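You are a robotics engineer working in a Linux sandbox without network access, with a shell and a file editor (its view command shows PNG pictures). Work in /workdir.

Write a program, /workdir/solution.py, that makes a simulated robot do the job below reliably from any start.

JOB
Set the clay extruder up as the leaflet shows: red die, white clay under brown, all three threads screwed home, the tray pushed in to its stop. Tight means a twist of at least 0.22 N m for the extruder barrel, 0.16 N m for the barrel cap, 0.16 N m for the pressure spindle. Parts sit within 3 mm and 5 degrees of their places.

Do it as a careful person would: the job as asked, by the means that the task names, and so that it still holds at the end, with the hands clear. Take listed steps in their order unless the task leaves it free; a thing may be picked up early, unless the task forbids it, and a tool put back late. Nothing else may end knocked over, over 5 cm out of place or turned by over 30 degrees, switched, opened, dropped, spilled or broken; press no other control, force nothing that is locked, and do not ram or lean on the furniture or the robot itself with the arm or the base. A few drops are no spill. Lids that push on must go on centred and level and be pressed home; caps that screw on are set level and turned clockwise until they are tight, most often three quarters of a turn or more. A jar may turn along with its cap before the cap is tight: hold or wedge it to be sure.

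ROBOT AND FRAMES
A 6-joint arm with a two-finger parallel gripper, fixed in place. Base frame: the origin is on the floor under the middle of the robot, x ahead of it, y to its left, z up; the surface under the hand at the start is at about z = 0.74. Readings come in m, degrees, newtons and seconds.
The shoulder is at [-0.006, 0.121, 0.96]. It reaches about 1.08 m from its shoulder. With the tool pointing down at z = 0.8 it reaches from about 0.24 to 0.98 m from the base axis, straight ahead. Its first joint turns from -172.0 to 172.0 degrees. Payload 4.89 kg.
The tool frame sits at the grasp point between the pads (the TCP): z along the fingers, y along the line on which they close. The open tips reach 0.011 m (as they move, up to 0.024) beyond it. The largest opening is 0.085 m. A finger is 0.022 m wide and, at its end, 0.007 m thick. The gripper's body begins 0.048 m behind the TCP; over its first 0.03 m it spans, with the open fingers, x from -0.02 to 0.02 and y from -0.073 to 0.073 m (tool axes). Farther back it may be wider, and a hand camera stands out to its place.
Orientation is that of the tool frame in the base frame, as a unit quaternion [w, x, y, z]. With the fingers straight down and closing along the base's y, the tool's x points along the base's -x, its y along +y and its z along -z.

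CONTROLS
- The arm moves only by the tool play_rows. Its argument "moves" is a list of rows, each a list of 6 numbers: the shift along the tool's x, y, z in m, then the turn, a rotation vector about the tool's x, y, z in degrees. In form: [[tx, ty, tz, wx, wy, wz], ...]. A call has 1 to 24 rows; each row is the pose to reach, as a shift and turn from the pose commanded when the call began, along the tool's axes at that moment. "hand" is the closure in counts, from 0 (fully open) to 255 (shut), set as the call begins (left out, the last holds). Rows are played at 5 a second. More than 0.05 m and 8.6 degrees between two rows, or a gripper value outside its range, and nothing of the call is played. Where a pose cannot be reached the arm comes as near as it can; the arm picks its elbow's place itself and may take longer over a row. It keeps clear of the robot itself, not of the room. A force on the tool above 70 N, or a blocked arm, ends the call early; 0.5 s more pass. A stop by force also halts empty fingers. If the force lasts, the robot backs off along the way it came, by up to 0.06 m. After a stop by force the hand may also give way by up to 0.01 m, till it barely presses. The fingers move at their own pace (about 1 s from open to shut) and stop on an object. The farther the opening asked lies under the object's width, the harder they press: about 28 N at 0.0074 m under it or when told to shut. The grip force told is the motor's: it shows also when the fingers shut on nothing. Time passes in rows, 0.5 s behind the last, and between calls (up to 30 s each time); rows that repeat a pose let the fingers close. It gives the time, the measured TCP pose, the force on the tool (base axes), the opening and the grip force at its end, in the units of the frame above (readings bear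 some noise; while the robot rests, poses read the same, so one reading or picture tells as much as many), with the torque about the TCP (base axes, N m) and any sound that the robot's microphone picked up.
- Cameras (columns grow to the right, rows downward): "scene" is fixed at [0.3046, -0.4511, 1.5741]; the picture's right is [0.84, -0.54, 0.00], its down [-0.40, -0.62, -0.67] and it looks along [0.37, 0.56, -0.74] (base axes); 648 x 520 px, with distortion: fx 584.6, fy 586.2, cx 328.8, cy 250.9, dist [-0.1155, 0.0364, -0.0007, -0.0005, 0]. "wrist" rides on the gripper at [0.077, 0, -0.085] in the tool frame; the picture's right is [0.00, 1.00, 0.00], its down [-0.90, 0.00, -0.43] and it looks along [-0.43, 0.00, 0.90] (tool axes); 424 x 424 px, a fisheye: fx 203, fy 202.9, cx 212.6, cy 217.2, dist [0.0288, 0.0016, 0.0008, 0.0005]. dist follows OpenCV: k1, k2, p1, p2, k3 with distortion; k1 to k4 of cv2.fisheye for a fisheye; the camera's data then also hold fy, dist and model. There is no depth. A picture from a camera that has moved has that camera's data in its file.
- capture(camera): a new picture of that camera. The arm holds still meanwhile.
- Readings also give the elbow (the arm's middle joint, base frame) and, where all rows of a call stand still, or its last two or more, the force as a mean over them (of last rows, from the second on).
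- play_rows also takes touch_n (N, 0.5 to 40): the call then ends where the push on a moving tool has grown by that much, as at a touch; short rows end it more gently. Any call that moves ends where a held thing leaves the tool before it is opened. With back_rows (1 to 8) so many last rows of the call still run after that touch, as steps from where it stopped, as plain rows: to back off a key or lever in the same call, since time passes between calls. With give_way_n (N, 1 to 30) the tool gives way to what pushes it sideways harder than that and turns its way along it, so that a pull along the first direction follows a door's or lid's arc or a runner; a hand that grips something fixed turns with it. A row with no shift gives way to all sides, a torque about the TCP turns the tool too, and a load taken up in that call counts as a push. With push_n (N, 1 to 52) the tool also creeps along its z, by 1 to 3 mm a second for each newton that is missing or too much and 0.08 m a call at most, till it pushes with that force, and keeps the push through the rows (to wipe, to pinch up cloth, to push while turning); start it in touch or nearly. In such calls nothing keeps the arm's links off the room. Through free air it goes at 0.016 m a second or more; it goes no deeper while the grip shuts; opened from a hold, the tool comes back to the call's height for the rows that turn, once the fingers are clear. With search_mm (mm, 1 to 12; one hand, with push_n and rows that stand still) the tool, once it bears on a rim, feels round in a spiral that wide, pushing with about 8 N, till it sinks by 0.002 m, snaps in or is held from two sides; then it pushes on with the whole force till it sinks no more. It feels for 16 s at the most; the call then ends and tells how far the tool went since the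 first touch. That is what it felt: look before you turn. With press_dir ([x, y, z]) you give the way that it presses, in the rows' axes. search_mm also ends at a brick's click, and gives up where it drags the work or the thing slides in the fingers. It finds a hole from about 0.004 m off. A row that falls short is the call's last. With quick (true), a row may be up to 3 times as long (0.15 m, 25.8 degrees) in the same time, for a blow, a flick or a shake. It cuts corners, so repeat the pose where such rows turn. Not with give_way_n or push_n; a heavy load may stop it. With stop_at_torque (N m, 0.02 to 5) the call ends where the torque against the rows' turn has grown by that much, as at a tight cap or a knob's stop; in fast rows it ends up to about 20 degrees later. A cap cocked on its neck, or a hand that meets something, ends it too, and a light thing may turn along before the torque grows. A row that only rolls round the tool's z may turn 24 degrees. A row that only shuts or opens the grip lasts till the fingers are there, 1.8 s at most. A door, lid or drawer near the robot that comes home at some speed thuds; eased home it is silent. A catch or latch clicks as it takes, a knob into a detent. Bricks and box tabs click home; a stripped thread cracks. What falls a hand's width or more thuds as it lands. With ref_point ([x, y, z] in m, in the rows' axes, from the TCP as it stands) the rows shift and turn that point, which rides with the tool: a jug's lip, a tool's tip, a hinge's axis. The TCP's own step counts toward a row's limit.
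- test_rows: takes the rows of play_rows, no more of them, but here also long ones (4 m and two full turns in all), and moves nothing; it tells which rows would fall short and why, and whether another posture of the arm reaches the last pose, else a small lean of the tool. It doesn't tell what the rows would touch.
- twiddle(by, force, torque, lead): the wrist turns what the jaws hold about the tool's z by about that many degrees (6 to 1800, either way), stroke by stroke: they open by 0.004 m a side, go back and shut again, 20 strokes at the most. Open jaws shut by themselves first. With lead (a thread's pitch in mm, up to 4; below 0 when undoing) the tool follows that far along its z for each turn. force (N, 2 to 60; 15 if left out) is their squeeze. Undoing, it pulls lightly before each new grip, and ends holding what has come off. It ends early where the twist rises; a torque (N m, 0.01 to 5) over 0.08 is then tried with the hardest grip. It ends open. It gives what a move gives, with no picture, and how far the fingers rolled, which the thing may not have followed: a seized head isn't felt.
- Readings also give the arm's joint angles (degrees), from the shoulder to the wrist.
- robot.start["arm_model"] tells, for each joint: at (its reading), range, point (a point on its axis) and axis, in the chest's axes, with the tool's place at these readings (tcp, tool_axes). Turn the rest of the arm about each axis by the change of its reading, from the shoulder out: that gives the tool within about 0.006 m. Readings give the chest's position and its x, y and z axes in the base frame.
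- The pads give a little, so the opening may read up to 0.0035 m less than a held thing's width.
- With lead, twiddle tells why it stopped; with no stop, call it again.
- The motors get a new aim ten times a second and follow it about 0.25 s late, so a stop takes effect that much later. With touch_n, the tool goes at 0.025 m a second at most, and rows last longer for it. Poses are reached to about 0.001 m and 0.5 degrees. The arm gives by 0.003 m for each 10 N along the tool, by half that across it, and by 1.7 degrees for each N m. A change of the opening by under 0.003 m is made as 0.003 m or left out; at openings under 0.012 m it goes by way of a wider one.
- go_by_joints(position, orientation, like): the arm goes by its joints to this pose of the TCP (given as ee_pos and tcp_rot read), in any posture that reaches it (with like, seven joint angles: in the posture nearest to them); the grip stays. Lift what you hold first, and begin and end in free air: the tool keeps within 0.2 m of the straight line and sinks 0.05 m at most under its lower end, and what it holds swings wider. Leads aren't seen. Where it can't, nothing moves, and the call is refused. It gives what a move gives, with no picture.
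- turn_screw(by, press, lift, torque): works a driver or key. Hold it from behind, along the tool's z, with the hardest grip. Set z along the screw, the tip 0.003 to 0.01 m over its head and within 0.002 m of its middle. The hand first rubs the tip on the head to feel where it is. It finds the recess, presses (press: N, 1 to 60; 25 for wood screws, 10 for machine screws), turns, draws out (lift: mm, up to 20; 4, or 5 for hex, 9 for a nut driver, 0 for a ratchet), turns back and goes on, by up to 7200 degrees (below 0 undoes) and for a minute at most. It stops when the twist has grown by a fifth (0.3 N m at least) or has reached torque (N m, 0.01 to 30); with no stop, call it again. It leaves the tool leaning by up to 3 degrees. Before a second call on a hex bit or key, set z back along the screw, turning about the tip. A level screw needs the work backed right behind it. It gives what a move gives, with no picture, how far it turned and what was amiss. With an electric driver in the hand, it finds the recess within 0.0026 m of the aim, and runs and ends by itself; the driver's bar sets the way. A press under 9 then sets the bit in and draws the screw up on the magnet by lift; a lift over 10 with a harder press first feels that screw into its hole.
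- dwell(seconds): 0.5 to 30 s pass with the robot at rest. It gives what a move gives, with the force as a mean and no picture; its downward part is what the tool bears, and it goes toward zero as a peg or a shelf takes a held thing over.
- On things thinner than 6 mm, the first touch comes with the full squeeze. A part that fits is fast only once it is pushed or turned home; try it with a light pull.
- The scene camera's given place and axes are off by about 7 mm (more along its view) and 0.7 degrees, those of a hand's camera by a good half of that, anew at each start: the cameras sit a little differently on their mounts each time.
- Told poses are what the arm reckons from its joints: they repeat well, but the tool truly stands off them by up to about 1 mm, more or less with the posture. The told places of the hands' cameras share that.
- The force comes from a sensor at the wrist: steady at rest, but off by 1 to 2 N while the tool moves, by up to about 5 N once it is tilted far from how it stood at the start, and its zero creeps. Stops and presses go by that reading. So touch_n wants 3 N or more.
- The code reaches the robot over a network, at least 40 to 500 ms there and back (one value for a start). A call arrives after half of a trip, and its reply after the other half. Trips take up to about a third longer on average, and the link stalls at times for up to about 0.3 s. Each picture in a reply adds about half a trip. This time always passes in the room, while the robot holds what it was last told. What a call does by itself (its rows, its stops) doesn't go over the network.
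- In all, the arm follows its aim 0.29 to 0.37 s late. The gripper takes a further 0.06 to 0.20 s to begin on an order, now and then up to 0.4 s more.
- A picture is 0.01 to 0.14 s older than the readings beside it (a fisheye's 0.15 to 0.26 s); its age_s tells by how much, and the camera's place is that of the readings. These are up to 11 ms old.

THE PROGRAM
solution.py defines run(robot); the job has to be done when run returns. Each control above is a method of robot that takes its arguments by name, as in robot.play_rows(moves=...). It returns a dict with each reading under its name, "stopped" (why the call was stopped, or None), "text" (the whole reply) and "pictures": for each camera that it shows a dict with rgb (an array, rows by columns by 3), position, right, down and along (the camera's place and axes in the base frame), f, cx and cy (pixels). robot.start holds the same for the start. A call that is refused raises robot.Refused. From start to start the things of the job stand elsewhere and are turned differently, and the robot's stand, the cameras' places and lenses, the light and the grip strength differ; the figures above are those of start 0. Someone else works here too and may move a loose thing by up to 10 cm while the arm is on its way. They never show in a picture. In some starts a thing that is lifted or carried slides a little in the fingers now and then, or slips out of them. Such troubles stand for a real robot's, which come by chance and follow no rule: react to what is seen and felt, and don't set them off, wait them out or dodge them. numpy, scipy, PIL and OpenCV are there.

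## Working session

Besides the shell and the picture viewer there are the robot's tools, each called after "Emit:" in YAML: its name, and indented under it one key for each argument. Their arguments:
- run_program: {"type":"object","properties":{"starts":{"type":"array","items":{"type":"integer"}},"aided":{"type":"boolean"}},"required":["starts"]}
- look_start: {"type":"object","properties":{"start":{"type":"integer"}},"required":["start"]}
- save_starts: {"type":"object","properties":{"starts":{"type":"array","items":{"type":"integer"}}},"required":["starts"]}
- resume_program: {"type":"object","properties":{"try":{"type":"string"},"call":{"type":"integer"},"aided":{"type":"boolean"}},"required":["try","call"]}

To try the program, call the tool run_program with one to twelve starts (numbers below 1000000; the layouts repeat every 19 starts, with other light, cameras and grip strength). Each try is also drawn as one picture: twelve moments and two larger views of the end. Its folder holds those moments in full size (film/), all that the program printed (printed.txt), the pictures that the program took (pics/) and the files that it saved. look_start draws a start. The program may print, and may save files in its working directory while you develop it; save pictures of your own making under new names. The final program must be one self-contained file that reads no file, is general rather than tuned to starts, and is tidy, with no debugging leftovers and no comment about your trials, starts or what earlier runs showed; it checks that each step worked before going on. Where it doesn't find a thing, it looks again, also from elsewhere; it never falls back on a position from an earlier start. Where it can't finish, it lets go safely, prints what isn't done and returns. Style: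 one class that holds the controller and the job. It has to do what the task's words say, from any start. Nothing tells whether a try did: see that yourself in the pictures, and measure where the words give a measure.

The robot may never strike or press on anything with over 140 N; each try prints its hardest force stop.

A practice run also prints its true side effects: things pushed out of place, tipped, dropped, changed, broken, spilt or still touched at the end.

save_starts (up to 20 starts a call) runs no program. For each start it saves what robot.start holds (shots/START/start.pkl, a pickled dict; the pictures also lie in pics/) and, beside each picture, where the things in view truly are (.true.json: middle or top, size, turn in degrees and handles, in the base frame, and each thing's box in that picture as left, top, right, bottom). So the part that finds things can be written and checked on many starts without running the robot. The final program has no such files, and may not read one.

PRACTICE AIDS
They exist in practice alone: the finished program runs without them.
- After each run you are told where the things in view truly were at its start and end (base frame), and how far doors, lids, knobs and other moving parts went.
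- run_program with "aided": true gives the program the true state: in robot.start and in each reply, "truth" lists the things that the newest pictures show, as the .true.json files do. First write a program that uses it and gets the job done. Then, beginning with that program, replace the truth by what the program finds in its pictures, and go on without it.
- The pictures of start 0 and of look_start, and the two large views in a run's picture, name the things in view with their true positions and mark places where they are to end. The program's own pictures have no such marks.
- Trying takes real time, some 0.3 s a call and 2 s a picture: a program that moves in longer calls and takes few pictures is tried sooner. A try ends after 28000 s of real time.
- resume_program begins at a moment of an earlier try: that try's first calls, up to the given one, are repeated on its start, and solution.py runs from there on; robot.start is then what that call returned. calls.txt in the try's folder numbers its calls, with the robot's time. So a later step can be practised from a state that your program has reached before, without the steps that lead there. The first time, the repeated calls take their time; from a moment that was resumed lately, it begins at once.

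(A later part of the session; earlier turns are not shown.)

```bash
cd /workdir && cat dev/p3_job.py
```

```text
# ---------------------------------------------------------------- the controller and the job

class ExtruderJob:
    """Raises RuntimeError wherever a step goes wrong; the step is then tried anew."""

    def __init__(self, robot):
        self.robot = robot
        self.now = robot.start
        self.aim = self.tool()
        self.table = 0.74
        self.mount = np.zeros(6)
        self.places = {}
        self.paper = self.clutter = np.zeros((0, 3))
        self.done = []
        self.held = None
        self.in_hand = np.eye(4)
        model = robot.start['arm_model']
        joints = np.array(model['point'])
        side = toward(model['at'][0] + 90)
        in_plane = joints - np.outer((joints - joints[0]) @ side, side)
        on_tool = np.array(model['tcp']) - joints[5]
        along_tool = on_tool @ model['axis'][6]
        self.arm = Record(base=joints[0] + robot.start['chest position'], offset=(joints[5] - joints[0]) @ side,
                          upper=np.linalg.norm(in_plane[3] - in_plane[1]),
                          fore=np.linalg.norm(in_plane[4] - in_plane[3]),
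                          wrist=np.sqrt(on_tool @ on_tool - along_tool ** 2), tool=along_tool)

    # ------------------------------------------------------------ moving

    def tool(self):
        pose = pose_at(self.now['ee_pos'])
        pose[:3, :3] = Rotation.from_quat(np.roll(self.now['tcp_rot'], -1)).as_matrix()
        return pose

    def stance(self):
        """The stance that the arm is aiming at."""
        aim, joints = self.aim, self.now['joint angles']
        roughly = joints[0] - joints[6]
        yaw = roughly + wrapped(yaw_of(aim) - roughly)
        return np.r_[aim[:3, 3], yaw, np.degrees(np.arctan2(aim[:3, 2] @ toward(yaw), -aim[2, 2]))]

    def play(self, rows, **options):
        """Plays rows and keeps track of the aim, about which the measured poses scatter."""
        self.now = self.robot.play_rows(moves=[[float(value) for value in row] for row in rows], **options)
        self.aim = self.aim @ nudge(rows[-1])
        error = change_of(np.linalg.inv(self.aim) @ self.tool())
        followed = not self.now['stopped'] and np.linalg.norm(error[:3]) < 0.0015 and np.linalg.norm(error[3:]) < 1
        self.aim = self.aim @ nudge(error * (0.25 * np.any(rows) if followed else 1))
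        if self.held and self.now['grip_width'] < KIT[self.held].width - 0.006:
            name, self.held = self.held, None
            raise RuntimeError(f'the {name} slipped out of the fingers')

    def move(self, *stances, step=0.04, **options):
        """Goes along straight lines. Tells whether it got there; only an awaited touch may stop it."""
        way = between([self.stance(), *stances], step, 7.5)
        for first in range(0, len(way), 23):
            rows = [change_of(np.linalg.inv(self.aim) @ tool_at(stance)) for stance in way[first:first + 23]]
            self.play(rows + rows[-1:], **options)
            if self.now['stopped'] and 'touch_n' in options:
                return False
            if self.now['stopped'] or 'out of reach' in self.now['text']:
                raise RuntimeError(f"the arm stopped short ({self.now['stopped'] or 'out of reach'})")
        return True

    def open_to(self, opening):
        self.held = None
        self.play([np.zeros(6)] * 2, hand=int(np.clip(round((0.085 - opening) * 3000), 0, 255)))

    def capture(self):
        picture = self.robot.capture(camera='wrist')['pictures']['wrist']
        return make_view(picture, self.tool(), self.now['grip_width'], self.mount)

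    # ------------------------------------------------------------ keeping clear

    def posture(self, stance):
        """The arm's links from the elbow to the tool's axis, or None where it doesn't reach easily."""
        arm, tool = self.arm, tool_at(stance)
        wrist = tool[:3, 3] - arm.tool * tool[:3, 2] - arm.base
        if np.hypot(*wrist[:2]) < 0.22:
            return None
        swing = heading(wrist) - np.degrees(np.arcsin(arm.offset / np.hypot(*wrist[:2])))
        out, side = toward(swing), toward(swing + 90)
        link = np.cross(tool[:3, 2], side)
        if not -0.8 < tool[:3, 2] @ side < 0.94:
            return None
        link /= np.linalg.norm(link)
        knuckle = wrist - arm.wrist * link
        fore_end = knuckle - arm.offset * side
        cosine = (fore_end @ fore_end - arm.upper ** 2 - arm.fore ** 2) / (2 * arm.upper * arm.fore)
        bend = np.arccos(np.clip(cosine, -1, 1))
        rise = (np.arctan2(fore_end @ out, fore_end[2])
                - np.arctan2(arm.fore * np.sin(bend), arm.upper + arm.fore * np.cos(bend)))
        flex = np.degrees(rise + bend + np.arctan2(link[2], link @ out))
        roll = np.degrees(np.arctan2(-tool[:3, 0] @ np.cross(tool[:3, 2], link), -tool[:3, 0] @ link))
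        roll = swing - stance[3] + wrapped(roll - swing + stance[3])
        if not (14 < np.degrees(bend) < 160 and 0 < flex < 250 and abs(roll) < 172):
            return None
        elbow = arm.upper * (np.sin(rise) * out + np.cos(rise) * UP)
        return arm.base + np.array([elbow, fore_end, knuckle, wrist])

    def others(self, *apart_from):
        return [(name, pose) for name, pose in self.places.items() if name not in apart_from]

    def obstacles(self, *apart_from):
        things = [out_of(pose, KIT[name].points) for name, pose in self.others(*apart_from)]
        return np.vstack([self.paper, self.clutter] + things)

    def clearance(self, stance, opening, obstacles, load=None):
        """The least gap between the robot, with its load, and the obstacles; -1 out of reach."""
        links = self.posture(stance)
        if links is None:
            return -1.0
        tool = tool_at(stance)
        local = into(tool, obstacles)
        near = local[(np.abs(local - (0.02, 0, -0.1)) < (0.14, 0.12, 0.23)).all(1)]
        corners = out_of(tool, np.array([c for solid in WRIST for c in product(*zip(solid.lo, solid.hi))]))
        gaps = [0.03, corners[:, 2].min() - self.table, links[:, 2].min() - 0.06 - self.table,
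                distance(fingers(opening) + WRIST, near).min(initial=1)]
        if load:
            gaps.append(distance(KIT[load[0]].solids, into(load[1], near)).min(initial=1))
        high = obstacles[obstacles[:, 2] > links[:, 2].min() - 0.09]
        for a, b in zip(links, links[1:]):
            share = np.clip((high - a) @ (b - a) / ((b - a) @ (b - a)), 0, 1)
            gaps.append(np.linalg.norm(high - a - np.outer(share, b - a), axis=1).min(initial=1) - 0.06)
        return min(gaps)

    def load(self):
        return (self.held, self.in_hand) if self.held else None

    def travel(self, goal):
        """Goes to a stance in free air by the lowest way that keeps clear of everything."""
        start, obstacles, opening = self.stance(), self.obstacles(), self.now['grip_width']
        ends = min(self.clearance(stance, opening, obstacles, self.load()) for stance in (start, goal))
        carried = out_of(self.in_hand, KIT[self.held].points) if self.held else np.array([[0, 0, 0.03]])

        def free(path, margin):
            return all(self.clearance(stance, opening, obstacles, self.load()) > margin
                       and out_of(tool_at(stance), carried)[:, 2].min() - self.table > margin
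                       for stance in between(path, 0.015, 6))

        if np.linalg.norm((goal - start)[:3]) < 0.12 and free([start, goal], min(0.015, max(ends - 0.002, 0.006))):
            return self.move(goal)
        for margin, rise, back, detour in product((0.02, 0.008), np.arange(0, 0.3, 0.03), (0, 0.07), (0, 0.2)):
            height = min(start[2], goal[2]) + rise
            first, last = (shifted(s, max(height - s[2], 0) * UP - back * toward(heading(s))) for s in (start, goal))
            middle = (first + last) / 2
            middle = shifted(middle, -detour * toward(heading(middle))) * (1, 1, 1, 1, not detour)
            way = [first, middle, last] if detour else [first, last]
            ramp = min(max(ends, -0.003) - 0.003, margin)
            if free(way, margin) and free([start, first], ramp) and free([last, goal], ramp):
                return self.move(*way, goal)
        raise RuntimeError('no clear way for the arm')

    def viewpoint(self, target, reach, yaw, tilt=0, lead=8):
        """The stance from which the camera sees the target at this reach, lead degrees off the tool's z."""
        axes = tool_at([0, 0, 0, yaw, tilt])[:3, :3]
        ray = np.array([-np.sin(np.radians(lead)), 0, np.cos(np.radians(lead))])
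        return np.r_[target - axes @ (reach * ray + LENS), yaw, tilt]

    # ------------------------------------------------------------ looking

    def on_stand(self, height, x=0.0):
        return out_of(self.places[STAND], np.array([x, 0, height]))

    def around_stand(self, x0, x1, y0, y1):
        return self.places[STAND][:2, 3:] + [[x0, x1], [y0, y1]]

    def look(self, target, reach, yaw, tilt=0, lead=0):
        """Takes a picture of the target from this viewpoint, or from the likest one that is free."""
        obstacles = self.obstacles()
        ways = ((yaw, tilt), (heading(target), 0), (heading(target), 25))
        for (yaw, tilt), farther, aside in product(ways, (0, 0.03, 0.06, 0.1), (0, 10, 20)):
            stance = self.viewpoint(target, reach + farther, yaw, tilt, lead + aside)
            if self.clearance(stance, self.now['grip_width'], obstacles) > 0.02:
                self.travel(stance)
                return self.capture()
        raise RuntimeError('no free place to look from')

    def find_stand(self):
        """Finds the stand and the leaflets from high up, then fits stand and camera mount together."""
        views, high = [], self.table + 0.34
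        self.move(np.r_[self.stance()[:2], high, 0, 0])
        for x, y in ((0.55, -0.1), (0.55, 0.15), (0.5, 0.4), (0.7, 0), (0.5, -0.4)):
            self.move(np.array([x, y, high, 0, 0]))
            views.append(self.capture())
            found = search(views, STAND, ((0.3, 0.95), (-0.5, 0.5)), self.table)
            if found.score > 0.4:
                break
        else:
            raise RuntimeError('the stand is not in sight')
        middle, yaw = np.r_[found.pose[:2, 3], self.table], yaw_of(found.pose)
        self.places = {STAND: pose_at(middle, yaw)}
        self.paper = leaflets(views, self.around_stand(0.08, 0.4, -0.9, 0.9), self.table)
        close = [self.look(self.on_stand(0.06, -0.015), *where, lead=8) for where in (
            (0.18, 0, 30), (0.18, 70, 15), (0.18, 135, 0), (0.23, 70, -15),
            (0.23, -70, -15), (0.18, -140, 0), (0.18, -70, 15), (0.18, 0, 0))]

        def place(x):
            for view in views + close:
                view.pose = view.told @ nudge(x[4:])
            return pose_at(middle + x[:3], yaw + x[3])

        found = fit(close, KIT[STAND].solids, place, [0.01, 0.01, 0.002, 5] + [0.004] * 3 + [0.4] * 3,
                    spans=(12, 10, 8, 6, 5, 4, 3, 3, 2, 2, 1.5, 1.5), gap=0.0025)
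        if found.support < 0.55:
            raise RuntimeError('the stand does not show clearly')
        self.places[STAND], self.table, self.mount = found.pose, found.pose[2, 3], found.x[4:]
        self.overviews = views + close[-1:]

    def note(self, name, pose):
        """Keeps a thing's pose, and drops the clutter that stood for it or for the die's board."""
        self.places[name] = pose
        gaps = KDTree(out_of(pose, KIT[name].points)[:, :2]).query(self.clutter[:, :2])[0]
        self.clutter = self.clutter[gaps > (0.045 if name == DIE else 0.015)]

    def find(self, name, views, area):
        """Looks for a thing where it last was and all over the area. Tells whether it is there."""
        others = self.others(name)
        found = search(views, name, area, self.table, others, self.paper)
        if name in self.places:
            again = refine(views, name, self.places.pop(name), others)
            found = max(again, found, key=lambda either: either.score)
        if found.score > 0.33:
            self.note(name, found.pose)
        return name in self.places

    def survey(self, wider):
        """Looks over the table round the stand for the loose parts and for what else is there."""
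        self.open_to(0.085)
        views, self.overviews = self.overviews, []
        for x, y in ((-0.19, -0.02), (-0.19, -0.27), (0.06, -0.27), (0.06, -0.02), (0.06, 0.24), (-0.19, 0.24)):
            spot = self.places[STAND][:3, 3] + (x - wider / 2, y + wider * np.sign(y), 0)
            views.append(self.look(spot, 0.3, 0))
        if len(views) > 6:
            self.paper = leaflets(views, self.around_stand(0.08, 0.4, -0.9, 0.9), self.table)
            self.clutter = low_things(views, self.around_stand(-0.3, 0.25, -0.5, 0.6), self.table)
            self.note(STAND, self.places[STAND])
        area = self.around_stand(-0.3 - wider, 0.3, -0.46 - wider, 0.44 + wider)
        for name in (BLOCK, TRAY, DIE, WHITE, BROWN, PISTON, CAP, SPINDLE, BARREL):
            if name not in self.done:
                self.find(name, views, area)

    def measure(self, name):
        """Looks for a thing anew from close by."""
        if name in self.places:
            middle = self.places[name][:3, 3]
            views = [self.look(middle, 0.17, 0, 0, lead) for lead in (0, 28)]
            self.find(name, views, middle[:2, None] + (-0.13, 0.13))
        if name not in self.places:
            raise RuntimeError(f'the {name} is not in sight')

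    # ------------------------------------------------------------ taking and putting down

    def grasp(self, name, yaw, tilt):
        """The stance in which the fingers take a thing where it rests."""
        kit, pose, along = KIT[name], self.places[name], tool_at([0, 0, 0, yaw, tilt])[:3, 2]
        if stands(pose):
            tips = pose[:3, 3] + (kit.length / 2 - kit.depth) * UP
        else:
            tips = out_of(pose, kit.waist * UP) + 0.012 * along
        too_low = self.table + 0.003 + 0.011 * abs(np.sin(np.radians(tilt))) - tips[2]
        return backed(np.r_[tips, yaw, tilt], tip_reach(kit.width) + max(too_low, 0) / -along[2])

    def carrying(self, point, yaw, in_hand=None, pitch=0):
        """The stance that holds the load with its middle at the point, upright or at a pitch."""
        in_hand = self.in_hand if in_hand is None else in_hand
        stance = np.array([0, 0, 0, yaw, righting(in_hand) - pitch])
        return shifted(stance, point - (tool_at(stance) @ in_hand)[:3, 3])

    def tray_yaw(self, in_hand):
        """The hand's yaw that lines the tray up with the stand, if the wrist turns so far."""
        yaw = wrapped(yaw_of(self.places[STAND]) - yaw_of(tool_at(np.zeros(5)) @ in_hand))
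        return next((yaw + turn for turn in (0, -360, 360) if all(
            self.posture(self.carrying(self.on_stand(0.03, x), yaw + turn, in_hand)) is not None
            for x in (TRAY_BEFORE, TRAY_DOWN))), None)

    def best_grip(self, name):
        """The grip with the most room. Best is one that can put the part in as it is, next one that
        can stand it up, last one that can only move it."""
        kit, pose, obstacles, grips = KIT[name], self.places[name], self.obstacles(), []
        first, step = (0, 180) if name == TRAY or not stands(pose) else (0, 15) if kit.round else (30, 60)
        yaws = [yaw for yaw in yaw_of(pose) + first + np.arange(-360, 541, step) if abs(yaw - heading(pose[:3, 3])) < 190]
        for yaw, tilt, gap in product(yaws, (0, 15, 30, 38, 45, 52, 60, -15, -30, -38, -45, -52, -60), (0.011, 0.006)):
            in_hand = np.linalg.inv(tool_at(self.grasp(name, yaw, tilt))) @ pose
            later = abs(righting(in_hand))
            ready = later < 1 and (name != TRAY or self.tray_yaw(in_hand) is not None)
            cost = (0 if ready else 8 if later < 66 else 16) + abs(yaw - heading(pose[:3, 3])) / 100
            cost += max(abs(tilt), later * (later < 66)) / 10
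            grips.append(Record(yaw=yaw, tilt=tilt, opening=kit.width + 2 * gap, ready=ready, cost=cost))
        best, merit = None, -np.inf
        for grip in sorted(grips, key=lambda grip: grip.cost):
            if 8 - grip.cost <= merit:
                break
            stance = self.grasp(name, grip.yaw, grip.tilt)
            room = 1000 * min(self.clearance(backed(stance, way), grip.opening, obstacles) for way in (0, 0.025, 0.05))
            if room > 1.5 and min(room, 8) - grip.cost > merit:
                best, merit = grip, min(room, 8) - grip.cost
        if best is None:
            raise RuntimeError(f'no room to take the {name}')
        return best

    def take(self, name):
        """Picks a part up. Tells whether it can be put in as it is held."""
        if name == SPINDLE and name in self.places and not stands(self.places[name]):
            self.measure(BLOCK)
        for _ in range(4):
            if name not in self.places:
                raise RuntimeError(f'the {name} is not in sight')
            before, grip = self.places[name], self.best_grip(name)
            self.open_to(grip.opening)
            views = [self.look(before[:3, 3], 0.17, grip.yaw)]
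            self.travel(backed(self.grasp(name, grip.yaw, grip.tilt), 0.05))
            if self.find(name, views + [self.capture()], before[:2, 3:] + (-0.13, 0.13)):
                change = change_of(np.linalg.inv(before) @ self.places[name])
                if np.linalg.norm(change[:3]) < 0.005 and np.linalg.norm(change[3:]) < 8:
                    break
        else:
            raise RuntimeError(f'the {name} does not keep its place')
        stance = self.grasp(name, grip.yaw + wrapped(yaw_of(self.places[name]) - yaw_of(before)), grip.tilt)
        self.move(backed(stance, 0.045))
        if not self.move(stance, touch_n=6) and np.linalg.norm((self.stance() - stance)[:3]) > 0.003:
            raise RuntimeError(f'the fingers met something on their way to the {name}')
        self.open_to(KIT[name].width - 0.015)
        if abs(self.now['grip_width'] - KIT[name].width) > 0.005:
            raise RuntimeError(f'the fingers did not close on the {name}')
        self.held, self.in_hand = name, np.linalg.inv(self.tool()) @ self.places.pop(name)
        self.in_hand[1, 3] = 0
        nose = into(self.places[STAND], out_of(self.tool() @ self.in_hand, np.array([0.062, 0, 0])))
        if name == TRAY and np.abs(nose[:2]).max() < 0.05:
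            lifted = shifted(self.stance(), 0.015 * UP)
            self.move(lifted, shifted(lifted, -(nose[0] + 0.055) * self.places[STAND][:3, 0]), touch_n=10)
        self.move(shifted(self.stance(), 0.05 * UP), step=0.015)
        return grip.ready

    def measure_load(self):
        """Sees how the load has slid or swung between the fingers."""
        tool, sideways = self.tool(), abs(righting(self.in_hand)) > 20
        found = fit_pose([self.capture()], KIT[self.held].solids, tool @ self.in_hand,
                         [0.003 * sideways, 0, 0.003, 0, 5 * sideways, 0], tool[:3, :3])
        if found.support > 0.3:
            self.in_hand = np.linalg.inv(tool) @ found.pose

    def lower(self, point, yaw, over, slack):
        """Lowers the upright load from some way over the point until its middle is no more than the
        slack above it, feeling round for the opening if it meets a rim."""
        def too_high():
            return (self.tool() @ self.in_hand)[2, 3] - point[2] > slack

        self.measure_load()
        self.move(self.carrying(point + over * UP, yaw))
        self.move(self.carrying(point - 0.003 * UP, yaw), touch_n=4)
        if too_high():
            self.play([np.zeros(6)] * 4, push_n=8, search_mm=4, press_dir=(-self.aim[2, :3]).tolist())
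            self.measure_load()
        if too_high():
            raise RuntimeError(f'the {self.held} does not go in')

    def release(self):
        """Opens the fingers and draws them back."""
        name, pose = self.held, self.tool() @ self.in_hand
        self.open_to(self.now['grip_width'] + 0.016)
        self.places[name] = pose_at(pose[:3, 3], yaw_of(pose), 0 if stands(pose) else lean(pose))
        self.move(backed(self.stance(), 0.06))

    def free_spot(self, pitch):
        """The stance that sets the load down on the table where there is room, near the hand and stand."""
        kit, obstacles, here = KIT[self.held], self.obstacles(), self.stance()
        spots = level_grid(self.around_stand(-0.22, 0.12, -0.36, 0.32), self.table, 0.02).reshape(-1, 3)
        local = into(self.places[STAND], spots)
        spots = spots[(distance(TRAY_LANE, local + 0.03 * UP) > 0.05) | (self.held == TRAY)]
        room = np.minimum(KDTree(obstacles[:, :2]).query(spots[:, :2])[0], 0.09)
        ways = np.linalg.norm(spots - here[:3], axis=1) + np.linalg.norm(spots - self.on_stand(0), axis=1)
        height = -out_of(pose_at([0, 0, 0], 0, pitch), kit.points)[:, 2].min()
        yaws = np.arange(-180, 181, 30)
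        for spot in spots[np.argsort(ways - 8 * room)[:60]]:
            stances = [self.carrying(spot + height * UP, yaw, pitch=pitch) for yaw in yaws]
            turned = [abs(wrapped(yaw_of(tool_at(stance) @ self.in_hand))) for stance in stances]
            for i in np.argsort(turned if self.held == TRAY else np.abs(yaws - here[3])):
                if all(self.clearance(backed(stances[i], way), kit.width + 0.016, obstacles) > 0.015 for way in (0, 0.06)):
                    return stances[i]
        raise RuntimeError(f'no room to put the {self.held} down')

    def set_down(self):
        """Stands the load up, the spindle in its block; lays it down if the hand can't tilt so far."""
        tilt = righting(self.in_hand)
        if self.held == SPINDLE and BLOCK in self.places and abs(tilt) < 70:
            return self.stand_in_block()
        stance = self.free_spot(0 if abs(tilt) < 70 else 90 * np.sign(tilt))
        self.travel(shifted(stance, 0.03 * UP))
        self.move(shifted(stance, -0.012 * UP), touch_n=4)
        self.release()

    def stand_in_block(self):
        point, obstacles = out_of(self.places[BLOCK], 0.024 * UP), self.obstacles()

        def merit(yaw):
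            stance = self.carrying(point, yaw)
            room = min(self.clearance(backed(stance, way), 0.064, obstacles) for way in (0, 0.06))
            return min(room, 0.012) - abs(yaw - self.stance()[3]) * 2e-5

        yaw = max(range(-180, 181, 15), key=merit)
        self.travel(self.carrying(point + 0.05 * UP, yaw))
        self.lower(point, yaw, 0.034, 0.008)
        self.release()

    def fetch(self, name):
        """Takes a part from straight above, after standing it somewhere else if need be."""
        for _ in range(4):
            if self.take(name):
                return
            self.set_down()
        raise RuntimeError(f'the {name} cannot be taken from above')

    # ------------------------------------------------------------ the steps

    def pose_on_stand(self, name, x=0.0):
        """Looks at a part on the stand from two sides; gives how far it is from its place, if it is there."""
        home = pose_at(self.on_stand(HOME[name], x), yaw_of(self.places[STAND]))
        top = home[:3, 3] + KIT[name].length / 2 * UP
        views = [self.look(top, 0.15, yaw_of(home) + turn, 20, 15) for turn in (40, -40)]
        found = examine(views, name, home, self.others(name))
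        return found.pose[:3, 3] - home[:3, 3] if found.score > 0.25 else np.full(3, np.inf)

    def put_tray(self):
        for name, pose in self.others(STAND, BLOCK, TRAY):
            if distance(TRAY_LANE, into(self.places[STAND], out_of(pose, KIT[name].points))).min() < 0.003:
                self.take(name)
                self.set_down()
        if not self.tray_on_rails():
            self.fetch(TRAY)
            yaw = self.tray_yaw(self.in_hand)
            self.travel(self.carrying(self.on_stand(0.048, TRAY_BEFORE), yaw))
            if not self.move(self.carrying(self.on_stand(0.044, TRAY_DOWN), yaw), touch_n=5):
                raise RuntimeError('the tray met something before the bridge')
            self.move(self.carrying(self.on_stand(HOME[TRAY] - 0.002, TRAY_DOWN), yaw), touch_n=4)
            self.release()
        self.push_tray()

    def tray_on_rails(self):
        if TRAY not in self.places:
            return False
        x, y, _, _, _, turn = change_of(np.linalg.inv(self.places[STAND]) @ self.places[TRAY])
        return -0.1 < x < 0 and abs(y) < 0.004 and abs(turn) < 4

    def push_tray(self):
        """Pushes the tray along its rails by its handle until it meets the stop."""
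        stand = self.places[STAND]

        def behind(x, height=0.025):
            return backed(np.r_[self.on_stand(height, x - 0.049), yaw_of(stand), 6], tip_reach(0.02))

        start = into(stand, self.places[TRAY][:3, 3])[0] - 0.008
        self.open_to(0.02)
        self.travel(behind(start, 0.06))
        self.move(behind(start), touch_n=5)
        self.move(behind(TRAY_HOME + 0.008), touch_n=6)
        end = TRAY_HOME + (self.tool()[:3, 3] - behind(TRAY_HOME)[:3]) @ stand[:3, 0]
        self.places[TRAY] = pose_at(self.on_stand(HOME[TRAY], end), yaw_of(stand))
        self.move(behind(end - 0.008), behind(end - 0.012, 0.08))
        self.pose_on_stand(TRAY, TRAY_HOME)
        if abs(end - TRAY_HOME) > 0.0025:
            raise RuntimeError('the tray did not come to its stop')

    def put_die(self):
        self.fetch(DIE)
        self.travel(self.carrying(self.on_stand(HOME[DIE] + 0.025), 0))
        self.lower(self.on_stand(HOME[DIE]), 0, 0.01, 0.0022)
        self.release()
        if np.linalg.norm(self.pose_on_stand(DIE)) > 0.002:
            raise RuntimeError('the die does not lie in its seat')

    def shows_in_barrel(self, name):
        """Whether the part is the topmost thing in the barrel."""
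        view = self.look(self.on_stand(MOUTH), 0.135, 0, lead=2)
        face = self.on_stand(HOME[name] + KIT[name].length / 2) + filling([tube(18, 0, 0)], 0.002)
        return likeness(sample(view.tint, project(view, face)), KIT[name].colour).mean() > -1

    def drop_in(self, name):
        kit = KIT[name]
        self.fetch(name)
        sticks_out = kit.length - kit.depth
        self.travel(self.carrying(self.on_stand(MOUTH + kit.length / 2 + 0.022), 0))
        self.lower(self.on_stand(MOUTH + kit.length / 2 - sticks_out), 0, sticks_out + 0.006, sticks_out - 0.003)
        self.release()
        self.places[name] = pose_at(self.on_stand(HOME[name]))
        if not self.shows_in_barrel(name):
            raise RuntimeError(f'the {name} does not show in the barrel')

    def screw_in(self, name):
        way, torque = THREADS[name]
        self.fetch(name)
        yaw, seat = heading(self.on_stand(0)) + 120, self.on_stand(HOME[name] + way)
        self.travel(self.carrying(seat + 0.028 * UP, yaw))
        self.lower(seat, yaw, 0.012, 0.002)
        for _ in range(2):
            self.play([[0, 0, 0, 0, 0, 12 * (row + 1)] for row in range(11)], push_n=6, stop_at_torque=0.2)
            if self.now['stopped']:
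                raise RuntimeError(f'the {name} binds on its thread')
        self.held, self.places[name] = None, pose_at(self.on_stand(HOME[name]))
        for _ in range(int(way / 0.005) + 2):
            self.now = self.robot.twiddle(by=1800, force=28, torque=torque, lead=2)
            self.aim = self.tool()
            if 'rose to the torque' in self.now['text']:
                break
        else:
            raise RuntimeError(f'the {name} does not tighten')
        self.open_to(KIT[name].width + 0.02)
        self.move(backed(self.stance(), 0.06))
        if np.linalg.norm(self.pose_on_stand(name)) > 0.0025:
            raise RuntimeError(f'the {name} is tight but not home')

    def let_go(self):
        """Puts down what the hand holds and draws it back."""
        if self.held:
            self.move(shifted(self.stance(), 0.04 * UP))
            self.set_down()
        else:
            self.open_to(min(self.now['grip_width'] + 0.016, 0.085))
            self.move(backed(self.stance(), 0.05))

    def put_in(self, name):
        if name == TRAY:
            self.put_tray()
        elif name == DIE:
            self.put_die()
        elif name in THREADS:
            self.screw_in(name)
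        else:
            self.drop_in(name)

    def run(self):
        self.find_stand()
        self.survey(0)
        for name in HOME:
            for attempt in range(4):
                try:
                    if attempt:
                        self.let_go()
                        self.survey(0.06 * (attempt - 1))
                    self.put_in(name)
                    break
                except (RuntimeError, self.robot.Refused) as trouble:
                    print(f'{name}: {trouble}')
            else:
                print('Not done:', ', '.join(name for name in HOME if name not in self.done))
                return
            self.done.append(name)
        print('The extruder is set up.')


def run(robot):
    ExtruderJob(robot).run()
```

```bash
cd /workdir && cat dev/p2_vision.py
```

```text
# ---------------------------------------------------------------- pictures

CONTRAST = np.array([[0.3, 0.5, 0.2], [1.2, -1.2, 0.0], [-0.5, -0.5, 1.0]], np.float32)

# A tint is the logarithm of the brightness, of red over green and of green over blue.
TINT = np.array([[1 / 3, 1 / 3, 1 / 3], [1, -1, 0], [0, 1, -1]], np.float32)
COLOURS = {
    'table': ((-0.1, 0.0, 0.0), (0.5, 0.1, 0.13)),
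    'metal': ((0.2, 0.01, -0.02), (0.95, 0.14, 0.17)),
    'white': ((0.7, 0.03, 0.04), (0.47, 0.12, 0.15)),
    'black': ((-1.6, 0.0, -0.02), (1.05, 0.25, 0.28)),
    'green': ((-0.55, -0.22, 0.16), (0.8, 0.15, 0.18)),
    'wood': ((0.2, 0.16, 0.22), (0.7, 0.11, 0.14)),
    'red': ((-0.35, 0.85, 0.1), (0.9, 0.38, 0.22)),
    'brown': ((-0.4, 0.54, 0.36), (0.75, 0.2, 0.19)),
    'orange': ((-0.5, 0.8, 0.72), (0.9, 0.28, 0.38)),
    'brass': ((-0.3, 0.26, 0.98), (1.3, 0.22, 0.6)),
}


def project(view, points):
    local = into(view.pose, points)
    off_axis = np.hypot(local[..., 0], local[..., 1]) + 1e-12
    angle = np.arctan2(off_axis, local[..., 2])
    scale = angle * np.polyval([*view.dist[3::-1], 1], angle ** 2) / off_axis
    return local[..., :2] * scale[..., None] * view.focal + view.centre


def sample(image, pixels, how=cv2.INTER_LINEAR):
    flat = pixels.reshape(-1, 2).astype(np.float32)
    padded = np.vstack([flat, np.zeros((512 - len(flat) % 512, 2), np.float32)]).reshape(-1, 512, 2)
    values = cv2.remap(image, padded, None, how, borderMode=cv2.BORDER_REPLICATE)
    return values.reshape((-1,) + image.shape[2:])[:len(flat)].reshape(pixels.shape[:-1] + image.shape[2:])


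def shows(view, points, others=()):
    """Which points lie in the picture, hidden neither by the hand nor by other things."""
    eye = view.pose[:3, 3]
    shown = np.linalg.norm(project(view, points) - view.centre, axis=1) < 0.465 * min(view.image.shape[:2])
    shown &= ~hidden(view.hand, into(view.tool, points), into(view.tool, eye), 0.0015)
    for name, pose in others:
        shown &= ~hidden(KIT[name].solids, into(pose, points), into(pose, eye))
    return shown


def edge_marks(view, solids, pose, gap, others=()):
    """The model's edge points that the view shows: in the model, in the picture, their normals there."""
    points, directions = outline(solids, into(pose, view.pose[:3, 3]), gap)
    shown = shows(view, out_of(pose, points), others)
    points, directions = points[shown], directions[shown]
    pixels = project(view, out_of(pose, points))
    along = (project(view, out_of(pose, points + 1e-4 * directions)) - pixels) * gap / 1e-4
    spacing = np.linalg.norm(along, axis=1) + 1e-9
    return Record(points=points, pixels=pixels, normals=along[:, ::-1] * (1, -1) / spacing[:, None],
                  weights=np.minimum(spacing / 2.5, 1))


def nearest_edges(view, marks, span):
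    """For each mark, how far along its normal the picture has an edge that runs its way, and the contrast."""
    steps = np.arange(-span - 1.5, span + 1.51, 0.5)
    normals = marks.normals[:, None, None]
    pixels = (marks.pixels[:, None, None] + steps[:, None, None] * normals
              + np.array([[-1], [0], [1]]) * normals[..., ::-1] * (1, -1))
    strips = sample(view.image, pixels, cv2.INTER_CUBIC)
    slopes = np.linalg.norm((strips[:, 4:] - strips[:, :-4]).mean(2), axis=2)
    askew = np.linalg.norm(strips[:, 3:-3, 2] - strips[:, 3:-3, 0], axis=2)
    before, here, after, steps = slopes[:, :-2], slopes[:, 1:-1], slopes[:, 2:], steps[3:-3]
    merit = np.sqrt(here) * (here >= before) * (here > after) * (askew < 0.7 * here) * np.exp(-(steps / span) ** 2)
    best = np.arange(len(merit)), merit.argmax(1)
    bend = np.minimum(before[best] - 2 * here[best] + after[best], -1e-6)
    found = merit[best] > 0
    return found * (steps[best[1]] + 0.25 * (before[best] - after[best]) / bend), found * here[best]


def fit(views, solids, place, freedom, spans=(5, 4, 3, 2, 2, 1.5, 1.5), gap=0.0015, others=()):
    """Fits a model's edges to the views. place(x) gives the model's pose for the unknowns x, which
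    start at zero and are expected within the freedom. support is the share of edges borne out."""
    freedom = np.array(freedom, float)
    x = np.zeros(len(freedom))
    for span in spans:
        pose = place(x * freedom)
        marks = [edge_marks(view, solids, pose, gap, others) for view in views]
        offsets, contrasts = np.hstack([nearest_edges(view, m, span) for view, m in zip(views, marks)])
        spacing = np.concatenate([m.weights for m in marks])
        weights = spacing * np.clip((contrasts - 0.04) / 0.15, 0, 1)
        slopes = []
        for change in np.eye(len(x)) * 1e-3:
            moved = place((x + change) * freedom)
            slopes.append(np.concatenate([((project(view, out_of(moved, m.points)) - m.pixels) * m.normals).sum(1)
                                          for view, m in zip(views, marks)]) / 1e-3)
        slopes, step = np.array(slopes), np.zeros(len(x))
        for _ in range(8):
            errors = offsets - step @ slopes
            trust = 4 * weights / (1 + (errors / (0.3 * span)) ** 2) ** 2
            step = np.linalg.solve(slopes * trust @ slopes.T + np.eye(len(x)), slopes @ (trust * offsets) - x)
        x += step
    borne_out = spacing @ ((np.abs(errors) < 1) & (contrasts > 0.06))
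    return Record(x=x * freedom, pose=place(x * freedom), support=borne_out / max(spacing.sum(), 10))


def fit_pose(views, solids, pose, freedom, axes=np.eye(3), **options):
    """Refines a pose by a shift and a turn about its origin, both along the given axes."""
    frame = np.eye(4)
    frame[:3, :3], frame[:3, 3] = axes, pose[:3, 3]
    rest = np.linalg.inv(frame) @ pose
    return fit(views, solids, lambda x: frame @ nudge(x) @ rest, freedom, **options)


def make_view(picture, tool, opening, mount):
    """A wrist picture with its colours taken relative to the grey of the table."""
    rgb = np.asarray(picture['rgb'], np.float32)
    pixels = rgb[:len(rgb) * 2 // 3].reshape(-1, 3)
    grey = pixels[(pixels.mean(1) > 35) & (np.ptp(pixels, axis=1) < 0.3 * pixels.mean(1))]
    rgb = rgb / np.float32(np.percentile(grey, 45, axis=0) if len(grey) else 100)
    told = pose_at(picture['position'])
    told[:3, :3] = Rotation.from_matrix(np.c_[picture['right'], picture['down'], picture['along']]).as_matrix()
    return Record(image=rgb @ CONTRAST.T, tint=np.log(cv2.blur(rgb, (2, 2)) * 0.95 + 0.05) @ TINT.T,
                  told=told, pose=told @ nudge(mount), tool=tool, hand=fingers(opening) + WRIST[:2],
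                  dist=np.array(picture['dist'], float), focal=np.array([picture['f'], picture['fy']]),
                  centre=np.array([picture['cx'], picture['cy']]))


def likeness(tints, colour):
    middle, spread = COLOURS[colour]
    return np.exp(-0.5 * (((tints - middle) / spread) ** 2).sum(-1) ** 2)


def colour_at(views, points, colour, others=()):
    """How well the colour shows at the points."""
    tints = np.vstack([sample(view.tint, project(view, points[shows(view, points, others)])) for view in views])
    return likeness(tints, colour).sum() / max(len(tints), 1)


def colour_match(views, name, pose, others=()):
    """How well the thing's colour shows on its main body, and not round about it."""
    kit, middle = KIT[name], (KIT[name].solids[0].lo + KIT[name].solids[0].hi) / 2
    body = filling(kit.solids[:1], 0.004) - middle
    match = colour_at(views, out_of(pose, middle + 0.8 * body), kit.colour, others)
    if name == TRAY:
        match *= 0.4 + 0.6 * colour_at(views, out_of(pose, HANDLE_TOP), kit.colour, others)
    around = []
    for view in views if kit.colour != 'metal' else []:
        eye, near = into(pose, view.pose[:3, 3]), middle + 1.6 * body
        beside = near[~hidden(kit.solids, 2 * near - eye, eye, 0.002)]
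        around.append(colour_at([view], out_of(pose, beside), kit.colour, others))
    return match * (1 - np.mean(around or 0))


def examine(views, name, guess, others=()):
    """Fits a resting thing's pose to the nearest views that show it; score says how well it agrees."""
    views = sorted((view for view in views if shows(view, guess[None, :3, 3], others)[0]),
                   key=lambda view: np.linalg.norm(view.pose[:3, 3] - guess[:3, 3]))[:4]
    if len(views) < 2:
        return Record(pose=guess, score=0.0)
    lying, yaw = not stands(guess), yaw_of(guess)
    found = fit(views, KIT[name].solids, lambda x: pose_at(guess[:3, 3] + x[:3], yaw + x[4], lean(guess) + x[3]),
                [0.005, 0.005, 0.003, 3 * lying, 5 * (lying or not KIT[name].round)], gap=0.002, others=others)
    resting = np.exp(-(found.x[2] / 0.009) ** 4 - (found.x[3] / 16) ** 4)
    return Record(pose=found.pose, score=found.support * resting * colour_match(views, name, found.pose, others) ** 0.7)


def level_grid(area, level, cell):
    return np.dstack(np.meshgrid(np.arange(*area[0], cell), np.arange(*area[1], cell), level, indexing='ij'))


def summed(layer, offsets, weights):
    """For each cell of a map, the weighted sum of the cells at these offsets from it."""
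    cells = np.round(offsets[:, :2]).astype(int)
    kernel = np.zeros(2 * np.abs(cells).max(0) + 1, np.float32)
    np.add.at(kernel, tuple((cells + np.abs(cells).max(0)).T), weights)
    return cv2.filter2D(layer, -1, kernel, borderType=cv2.BORDER_CONSTANT)


def overhead(views, grid, colour):
    """Maps over a level grid, mostly from the steepest views: the colour's likeness, and the
    strength and direction of edges (as the cosine and sine of twice their angle)."""
    maps, total = 0, 1e-9
    for view in views:
        pixels, ray = project(view, grid), view.pose[:3, 3] - grid
        shown = shows(view, grid[::4, ::4].reshape(-1, 3)).reshape(grid[::4, ::4].shape[:2])
        shown = cv2.resize(cv2.erode(np.float32(shown), np.ones((3, 3))), grid.shape[1::-1])
        weight = (shown * (ray[..., 2] / np.linalg.norm(ray, axis=2)) ** 12)[..., None]
        dx, dy = np.gradient(cv2.GaussianBlur(sample(view.image, pixels), (0, 0), 0.6), axis=(0, 1))
        edges = np.dstack([(dy * dy - dx * dx).sum(2), (-2 * dx * dy).sum(2)])
        edges /= (dx * dx + dy * dy).sum(2)[..., None] + 0.04 ** 2
        maps = maps + weight * np.dstack([likeness(sample(view.tint, pixels), colour), edges])
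        total = total + weight
    return cv2.GaussianBlur(np.float32(maps / total), (0, 0), 0.8)


def proposals(views, name, area, pitch, height, taken):
    """The likeliest poses of a thing that rests at this pitch and height, away from the taken points."""
    kit, cell = KIT[name], 0.0025
    top = kit.solids[0].hi[2]
    level = height + (max(0.6 * top, top - 0.005) if pitch == 0 else 0)
    grid = level_grid(area, level, cell)
    free = KDTree(taken[:, :2]).query(grid[..., :2], distance_upper_bound=0.006)[0] > 0.006
    maps = overhead(views, grid, kit.colour) * free[..., None]
    yaws = [0] if kit.round and pitch % 180 == 0 else range(0, 360, 8)
    points, directions = outline(kit.solids, into(pose_at([0, 0, 0], 0, pitch), 5 * UP), cell / 2)
    body, scores = filling(kit.solids[:1], cell), []
    if kit.round and pitch:
        shading = body[np.linspace(0, len(body) - 1, len(points)).astype(int)]
        points, directions = np.vstack([points, shading]), np.vstack([directions, 0 * shading + UP])
    for yaw in yaws:
        pose = pose_at([0, 0, 0], yaw, pitch)
        x, y, _ = out_of(pose, directions).T
        rim, inside = out_of(pose, points) / cell, out_of(pose, body) / cell
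        edges = summed(maps[..., 1], rim, x * x - y * y) + summed(maps[..., 2], rim, 2 * x * y)
        scores.append(free * np.maximum(edges, 0) / (x * x + y * y).sum() * summed(maps[..., 0], inside, 1 / len(body)))
    scores, poses = np.array(scores), []
    for _ in range(4 if len(yaws) == 1 else 12):
        turn, i, j = np.unravel_index(scores.argmax(), scores.shape)
        if scores[turn, i, j] > 0.02:
            poses.append(pose_at([*grid[i, j, :2], height], yaws[turn], pitch))
        alike = np.abs(wrapped(np.array(yaws) - yaws[turn])) < 25
        scores[alike, max(i - 4, 0):i + 5, max(j - 4, 0):j + 5] = 0
    return poses


def refine(views, name, guess, others=()):
    """Fits from the guess and again from round about it, as a fit may cling to the wrong edges."""
    best = examine(views, name, guess, others)
    changes = np.diag((0.005, 0.006, 6))[:2 if KIT[name].round and stands(guess) else 3]
    changes = [*changes, *-changes]
    for scale in (1.8, 1):
        middle, yaw = np.r_[best.pose[:2, 3], guess[2, 3]], yaw_of(best.pose)
        for along, across, turn in scale * np.array(changes):
            other = pose_at(middle + along * toward(yaw) + across * toward(yaw + 90), yaw + turn, lean(guess))
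            best = max(best, examine(views, name, other, others), key=lambda found: found.score)
    return best


def search(views, name, area, table, others=(), paper=np.zeros((0, 3))):
    """The best fitting pose of a thing that rests anywhere in the area, with its score."""
    taken = np.vstack([paper] + [out_of(pose, filling(KIT[other].solids[:1 if other == STAND else None]))
                                 for other, pose in others])
    guesses = [guess for pitch, height in KIT[name].rests
               for guess in proposals(views, name, area, pitch, table + height, taken)]
    if name == TRAY:
        guesses += [guess @ pose_at([0.024, 0, 0], 180) for guess in guesses]
    guesses.sort(key=lambda guess: -examine(views, name, guess, others).score)
    return max((refine(views, name, guess, others) for guess in guesses[:2]),
               key=lambda found: found.score, default=Record(pose=None, score=0.0))


def readings(views, layers, points):
    """What each view's layer shows at the points; nan where it doesn't show them."""
    return np.array([np.where(shows(view, points), sample(layer, project(view, points)), np.nan)
                     for view, layer in zip(views, layers)])


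def leaflets(views, area, table):
    """Points on the leaflets, which slope up and away from long, bright edges on the table."""
    cell, points = 0.005, [np.zeros((0, 3))]
    grid = level_grid(area, table, cell)
    bright = readings(views, [view.tint[..., 0] for view in views], grid.reshape(-1, 3)).reshape(-1, *grid.shape[:2])
    steps = np.clip(np.pad(bright[:, 4:] - bright[:, :-4], ((0, 0), (3, 1), (0, 0))), -0.1, 0.4)
    evidence = np.nansum(steps - 0.15, 0) / np.maximum(np.isfinite(steps).sum(0), 1)
    yaws, along = np.arange(-20, 21), np.arange(-0.21, 0.211, cell)
    scores = np.array([summed(evidence, np.outer(along, toward(yaw + 90)) / cell, 1 / len(along)) for yaw in yaws])
    while scores.max() > 0.07:
        turn, i, j = np.unravel_index(scores.argmax(), scores.shape)
        face = pose_at(grid[i, j] - 0.008 * toward(yaws[turn]), yaws[turn], 20)
        points.append(out_of(face, filling([box(0, 0, -230, 230, 0, 285)], 0.012)))
        scores[:, :, max(j - len(along), 0):j + len(along)] = 0
    return np.unique(np.vstack(points), axis=0)


def low_things(views, area, table):
    """Points that may belong to things on the table: no view shows bare table behind them."""
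    bare = []
    for view in views:
        bright = np.uint8(np.clip(view.tint[..., 0] * 80 + 128, 0, 255))
        bare.append(likeness(view.tint, 'table') * (bright < cv2.medianBlur(bright, 61) + 18.0))
    points, found = level_grid(area, table, 0.005).reshape(-1, 3), []
    for rise in (0.008, 0.01, 0.012, 0.015, 0.02):
        points = points + rise * UP
        seen = readings(views, [np.float32(layer) for layer in bare], points)
        points = points[(np.isfinite(seen).sum(0) > 1) & ~(seen > 0.35).any(0)]
        found.append(points)
    return np.vstack(found)
```

```bash
cd /workdir && cat dev/harness.py dev/devrun.py dev/build.py dev/data.py dev/lg.sh dev/lg2.sh; cat dev/t22.py
```

```text
"""dev-only: logs calls, saves views and state"""
import pickle, numpy as np, time, cv2
np.set_printoptions(precision=4,suppress=True,linewidth=220)
LOG=open('log.txt','a',buffering=1)
def say(*a): print(*a,file=LOG)
class Spy:
    def __init__(s,r): s.r=r; s.start=r.start; s.Refused=r.Refused; s.n=0; s.truth={}; s.last=r.start; s.note(r.start)
    def note(s,o):
        for t in o.get('truth') or []: s.truth[t['name']]=t
    def __getattr__(s,name):
        f=getattr(s.r,name)
        def g(**k):
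            o=f(**k); s.n+=1; s.note(o)
            if name=='capture':
                pickle.dump(dict(read={a:b for a,b in s.last.items() if a not in('pictures','truth')},truth=o.get('truth'),cam=k['camera'],pic={a:b for a,b in o['pictures'][k['camera']].items() if a!='rgb'},png=cv2.imencode('.png',np.asarray(o['pictures'][k['camera']]['rgb'],np.uint8))[1]),open(f'pics/{s.n:03d}.pkl','wb'))
                say(s.n,'capture'); return o
            if name=='test_rows': say(s.n,name,o['text']); return o
            s.last=o
            std=('time','ee_pos','tcp_rot','wrist_force','torque:','grip_width','finger_force','joint angles','elbow','joints allow','chest')
            extra=[l for l in o['text'].split('\n') if not l.startswith(std)]
            say(s.n,name[:4],len(k.get('moves',[])),{a:(round(b,3) if isinstance(b,float) else b) for a,b in k.items() if a!='moves'} or '','t',o['time'],o['ee_pos'],'j6',o['joint angles'][6],'F',o['wrist_force'],o['torque'],'w',o['grip_width'],o['finger_force'],*extra)
            return o
        return g
def save(job,tag):
    pickle.dump({k:v for k,v in job.__dict__.items() if k not in('robot','now')},open(f'state_{tag}.pkl','wb')); say('== state',tag,'after call',job.robot.n)
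def restore(cls,robot,path):
    job=cls.__new__(cls); job.__dict__.update(pickle.load(open(path,'rb'))); job.robot=robot; job.now=robot.start; job.aim=job.tool(); return job
exec(open('/workdir/dev/explib.py').read())
import builtins, traceback, functools, os
def print(*a): builtins.print(*a); say('PRINT',*a)
def mm(v): return np.round(np.asarray(v)*1000,1)
def truth_err(j,name,pose):
    t=j.robot.truth.get(NAMES.get(name))
    if not t: return ''
    P=true_pose(t,name); return f'err {mm(pose[:3,3]-P[:3,3])} ang {np.degrees(np.arccos(min(1,pose[:3,2]@P[:3,2]))):.0f}'
LAST={}
def spy_fn(name):
    f=globals()[name]
    @functools.wraps(f)
    def g(*a,**k):
        o=f(*a,**k); LAST[name]=o; return o
    globals()[name]=g
for n_ in('examine','refine','search','fit','fit_pose'): spy_fn(n_)
def wrap(name,after=None,before=None):
    f=getattr(ExtruderJob,name,None)
    if f is None: return
    def g(j,*a,**k):
        if before: before(j,*a,**k)
        o=f(j,*a,**k)
        if after: after(j,o,*a,**k)
        return o
    setattr(ExtruderJob,name,g)
wrap('find',lambda j,o,name,*a,**k: say('  find',name,o,'search',round(LAST['search'].score,2),'last',round(LAST['refine'].score,2) if 'refine' in LAST else '',*( [into(j.places[STAND],j.places[name][:3,3]),round(yaw_of(j.places[name])),round(lean(j.places[name])),truth_err(j,name,j.places[name])] if o else [])))
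wrap('find_stand',lambda j,o: say('  stand',j.places[STAND][:3,3],round(yaw_of(j.places[STAND]),2),'mount',j.mount,'support',round(LAST['fit'].support,2)))
wrap('best_grip',lambda j,o,name: say('  grip',name,{a:round(float(b),3) for a,b in o.__dict__.items()}))
wrap('measure_load',lambda j,o,*a: say('  load',j.held,mm(LAST['fit_pose'].x[:3]),LAST['fit_pose'].x[4].round(1),round(LAST['fit_pose'].support,2),'at',mm(into(j.places[STAND],(j.tool()@j.in_hand)[:3,3])),truth_err(j,j.held,j.tool()@j.in_hand)))
wrap('lower',lambda j,o,p,*a: say('  lowered',j.held,'off',mm((j.tool()@j.in_hand)[:3,3]-p)))
wrap('pose_on_stand',lambda j,o,name,*a: say('  onstand',name,mm(o),round(LAST['examine'].score,2),truth_err(j,name,LAST['examine'].pose)))
wrap('put_in',before=lambda j,name: (say('=====',name),save(j,name.split()[0]+name.split()[1][:3])))
wrap('take',before=lambda j,name: say('-- take',name))
wrap('set_down',before=lambda j: say('-- set down',j.held))
def run(robot):
    r=Spy(robot)
    try:
        if os.path.exists('/workdir/dev/resume.txt'): exec(open('/workdir/dev/resume.txt').read(),globals(),dict(r=r))
        else: ExtruderJob(r).run()
    except Exception: say(traceback.format_exc()); raise
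import sys
src=''.join(open(f'/workdir/dev/{p}.py').read() for p in('p1_geom','p2_vision','p3_job'))
open('/workdir/dev/job.py','w').write(src)
if sys.argv[1]=='final': open('/workdir/solution.py','w').write(src)
else: open('/workdir/solution.py','w').write(src+"\nimport sys; sys.path.insert(0,'/workdir/dev')\nfrom harness import *\n"+open(f'/workdir/dev/{sys.argv[1]}.py').read())
import pickle,sys,glob,time; sys.path.insert(0,'/workdir/dev')
from job import *
np.set_printoptions(precision=3,suppress=True,linewidth=200)
exec(open('/workdir/dev/explib.py').read())
def load(run,mount=np.zeros(6),only=None):
    V=[];T={}
    for f in sorted(glob.glob(f'/workdir/runs/{run}/pics/*.pkl')):
        if only and int(f[-7:-4]) not in only: continue
        d=pickle.load(open(f,'rb')); p=dict(d['pic'],rgb=cv2.imdecode(d['png'],1)); r=d['read']
        tool=pose_at(r['ee_pos']); tool[:3,:3]=Rotation.from_quat(np.roll(r['tcp_rot'],-1)).as_matrix()
        v=make_view(p,tool,r['grip_width'],mount); v.raw=p['rgb']; v.n=int(f[-7:-4]); V.append(v)
        for t in d['truth'] or []: T[t['name']]=t
    return V,T
def calib(V,c):
    def place(x):
        for v in V: v.pose=v.told@nudge(x[4:])
        return pose_at(c+x[:3],x[3])
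    return fit(V[1:9],KIT[STAND].solids,place,[.01,.01,.002,5]+[.004]*3+[.4]*3,spans=(8,6,5,4,3,3,2,2,1.5,1.5),gap=0.0025)
def calibrated(s):
    import os
    V,T=load(f'016_start{s}'); f=f'/workdir/tmp/cal{s}.pkl'
    if not os.path.exists(f):
        c=np.array(open(f'/workdir/runs/016_start{s}/log.txt').read().split('guess [')[1].split(']')[0].split(),float)
        o=calib(V,c); o.c=c; pickle.dump(o,open(f,'wb'))
    o=pickle.load(open(f,'rb'))
    for v in V: v.pose=v.told@nudge(o.x[4:])
    return V,T,o
def crop(v,name,pose,half=45,k=3,label='',draw=True):
    c=np.round(project(v,pose[:3,3])).astype(int)
    im=cv2.copyMakeBorder(v.raw,200,200,200,200,cv2.BORDER_CONSTANT); c=np.clip(c,-100,520)
    im=cv2.resize(im[c[1]-half+200:c[1]+half+200,c[0]-half+200:c[0]+half+200],None,fx=k,fy=k,interpolation=cv2.INTER_CUBIC)
    if draw:
        for p in edge_marks(v,KIT[name].solids,pose,0.002).pixels:
            q=np.round((p-c+half+.5)*k-.5).astype(int)
            if (q>=0).all() and (q<im.shape[0]).all(): im[q[1],q[0]]=(0,255,255)
    cv2.putText(im,label,(2,12),0,.4,(255,255,0),1); return im
def sheet(ims,cols=6,path='/workdir/tmp/a.png'):
    ims=list(ims)
    while len(ims)%cols: ims.append(np.zeros_like(ims[0]))
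    cv2.imwrite(path,np.vstack([np.hstack(ims[i:i+cols]) for i in range(0,len(ims),cols)])[...,::-1])
def nearest(V,p): return min((v for v in V if shows(v,p[None,:3,3])[0]),key=lambda v:np.linalg.norm(v.pose[:3,3]-p[:3,3]),default=V[0])
class FakeRobot:
    start=pickle.load(open('/workdir/shots/0/start.pkl','rb')); Refused=KeyError
def state(run,tag):
    j=ExtruderJob(FakeRobot()); j.__dict__.update(pickle.load(open(f'/workdir/runs/{run}/state_{tag}.pkl','rb'))); return j
#!/bin/bash
d=${1:-$(ls -d /workdir/runs/* | tail -1)}; echo $d; sed 's/mean force: \[[^]]*\]//; s/the force on the tool changed.*//' $d/log.txt | grep -v 'capture$' | cut -c1-${W:-240}
#!/bin/bash
# compact log: hides plain free moves
d=${1:-$(ls -d /workdir/runs/* | tail -1)}; echo $d
grep -v 'capture$' $d/log.txt | sed 's/mean force: \[[^]]*\]//; s/the force on the tool changed.*//; s/; the commanded pose is now the measured one//' | sed -E "s/'press_dir': \[[^]]*\]//; s/ j6 [-0-9.]+//; s/\] \[[-0-9., ]+\] w/] w/" | grep -v -E '^[0-9]+ play [0-9]+ +t [0-9.]+ \[[^]]*\] F \[[^]]*\] w [0-9.]+ [0-9.]+ *$' | grep -v -E "^[0-9]+ play 2 \{'hand'.* 0\.[0-9] *$" | grep -v '^== state' | cut -c1-${W:-260}
from data import *
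run='018_start1'; j=state(run,'pressurespi'); V,T=load(run,j.mount); V={v.n:v for v in V}
import re
L=open(f'/workdir/runs/{run}/log.txt').read().split('\n')
def caps_before(pat,k):
    i=[n for n,l in enumerate(L) if re.search(pat,l)][0]; return [int(l.split()[0]) for l in L[:i] if l.endswith('capture')][-k:]
ims=[]
for pat,name in (('===== brown',WHITE),('===== brass',BROWN),('===== barrel cap',PISTON)):
    v=V[caps_before(pat,1)[0]]; P=pose_at(j.on_stand(HOME[name])); ims.append(crop(v,name,P,35,4,name,False))
    face = j.on_stand(HOME[name] + KIT[name].length / 2) + filling([tube(18, 0, 0)], 0.002); t=sample(v.tint,project(v,face)); print(name,np.percentile(t,[10,50,90],axis=0).T,{c:round(likeness(t,c).mean(),2) for c in('white','metal','brown','red','brass')})
for pat,name in (('onstand catch',TRAY),('onstand red',DIE),('onstand extr',BARREL),('onstand barrel cap',CAP),('onstand press',SPINDLE)):
    for n in caps_before(pat,2): ims.append(crop(V[n],name,pose_at(j.on_stand(HOME[name],TRAY_HOME*(name==TRAY))),70,2,name))
for n in caps_before('find extruder barrel True search 0.36',2): ims.append(crop(V[n],BARREL,pose_at(j.on_stand(.05,.1)+[0,.2995,0]),70,2,'standing'))
sheet(ims,5)
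cv2.imwrite('/workdir/tmp/b.png',cv2.resize(V[30].raw[::-1,::-1,::-1],None,fx=2,fy=2,interpolation=cv2.INTER_CUBIC))
```

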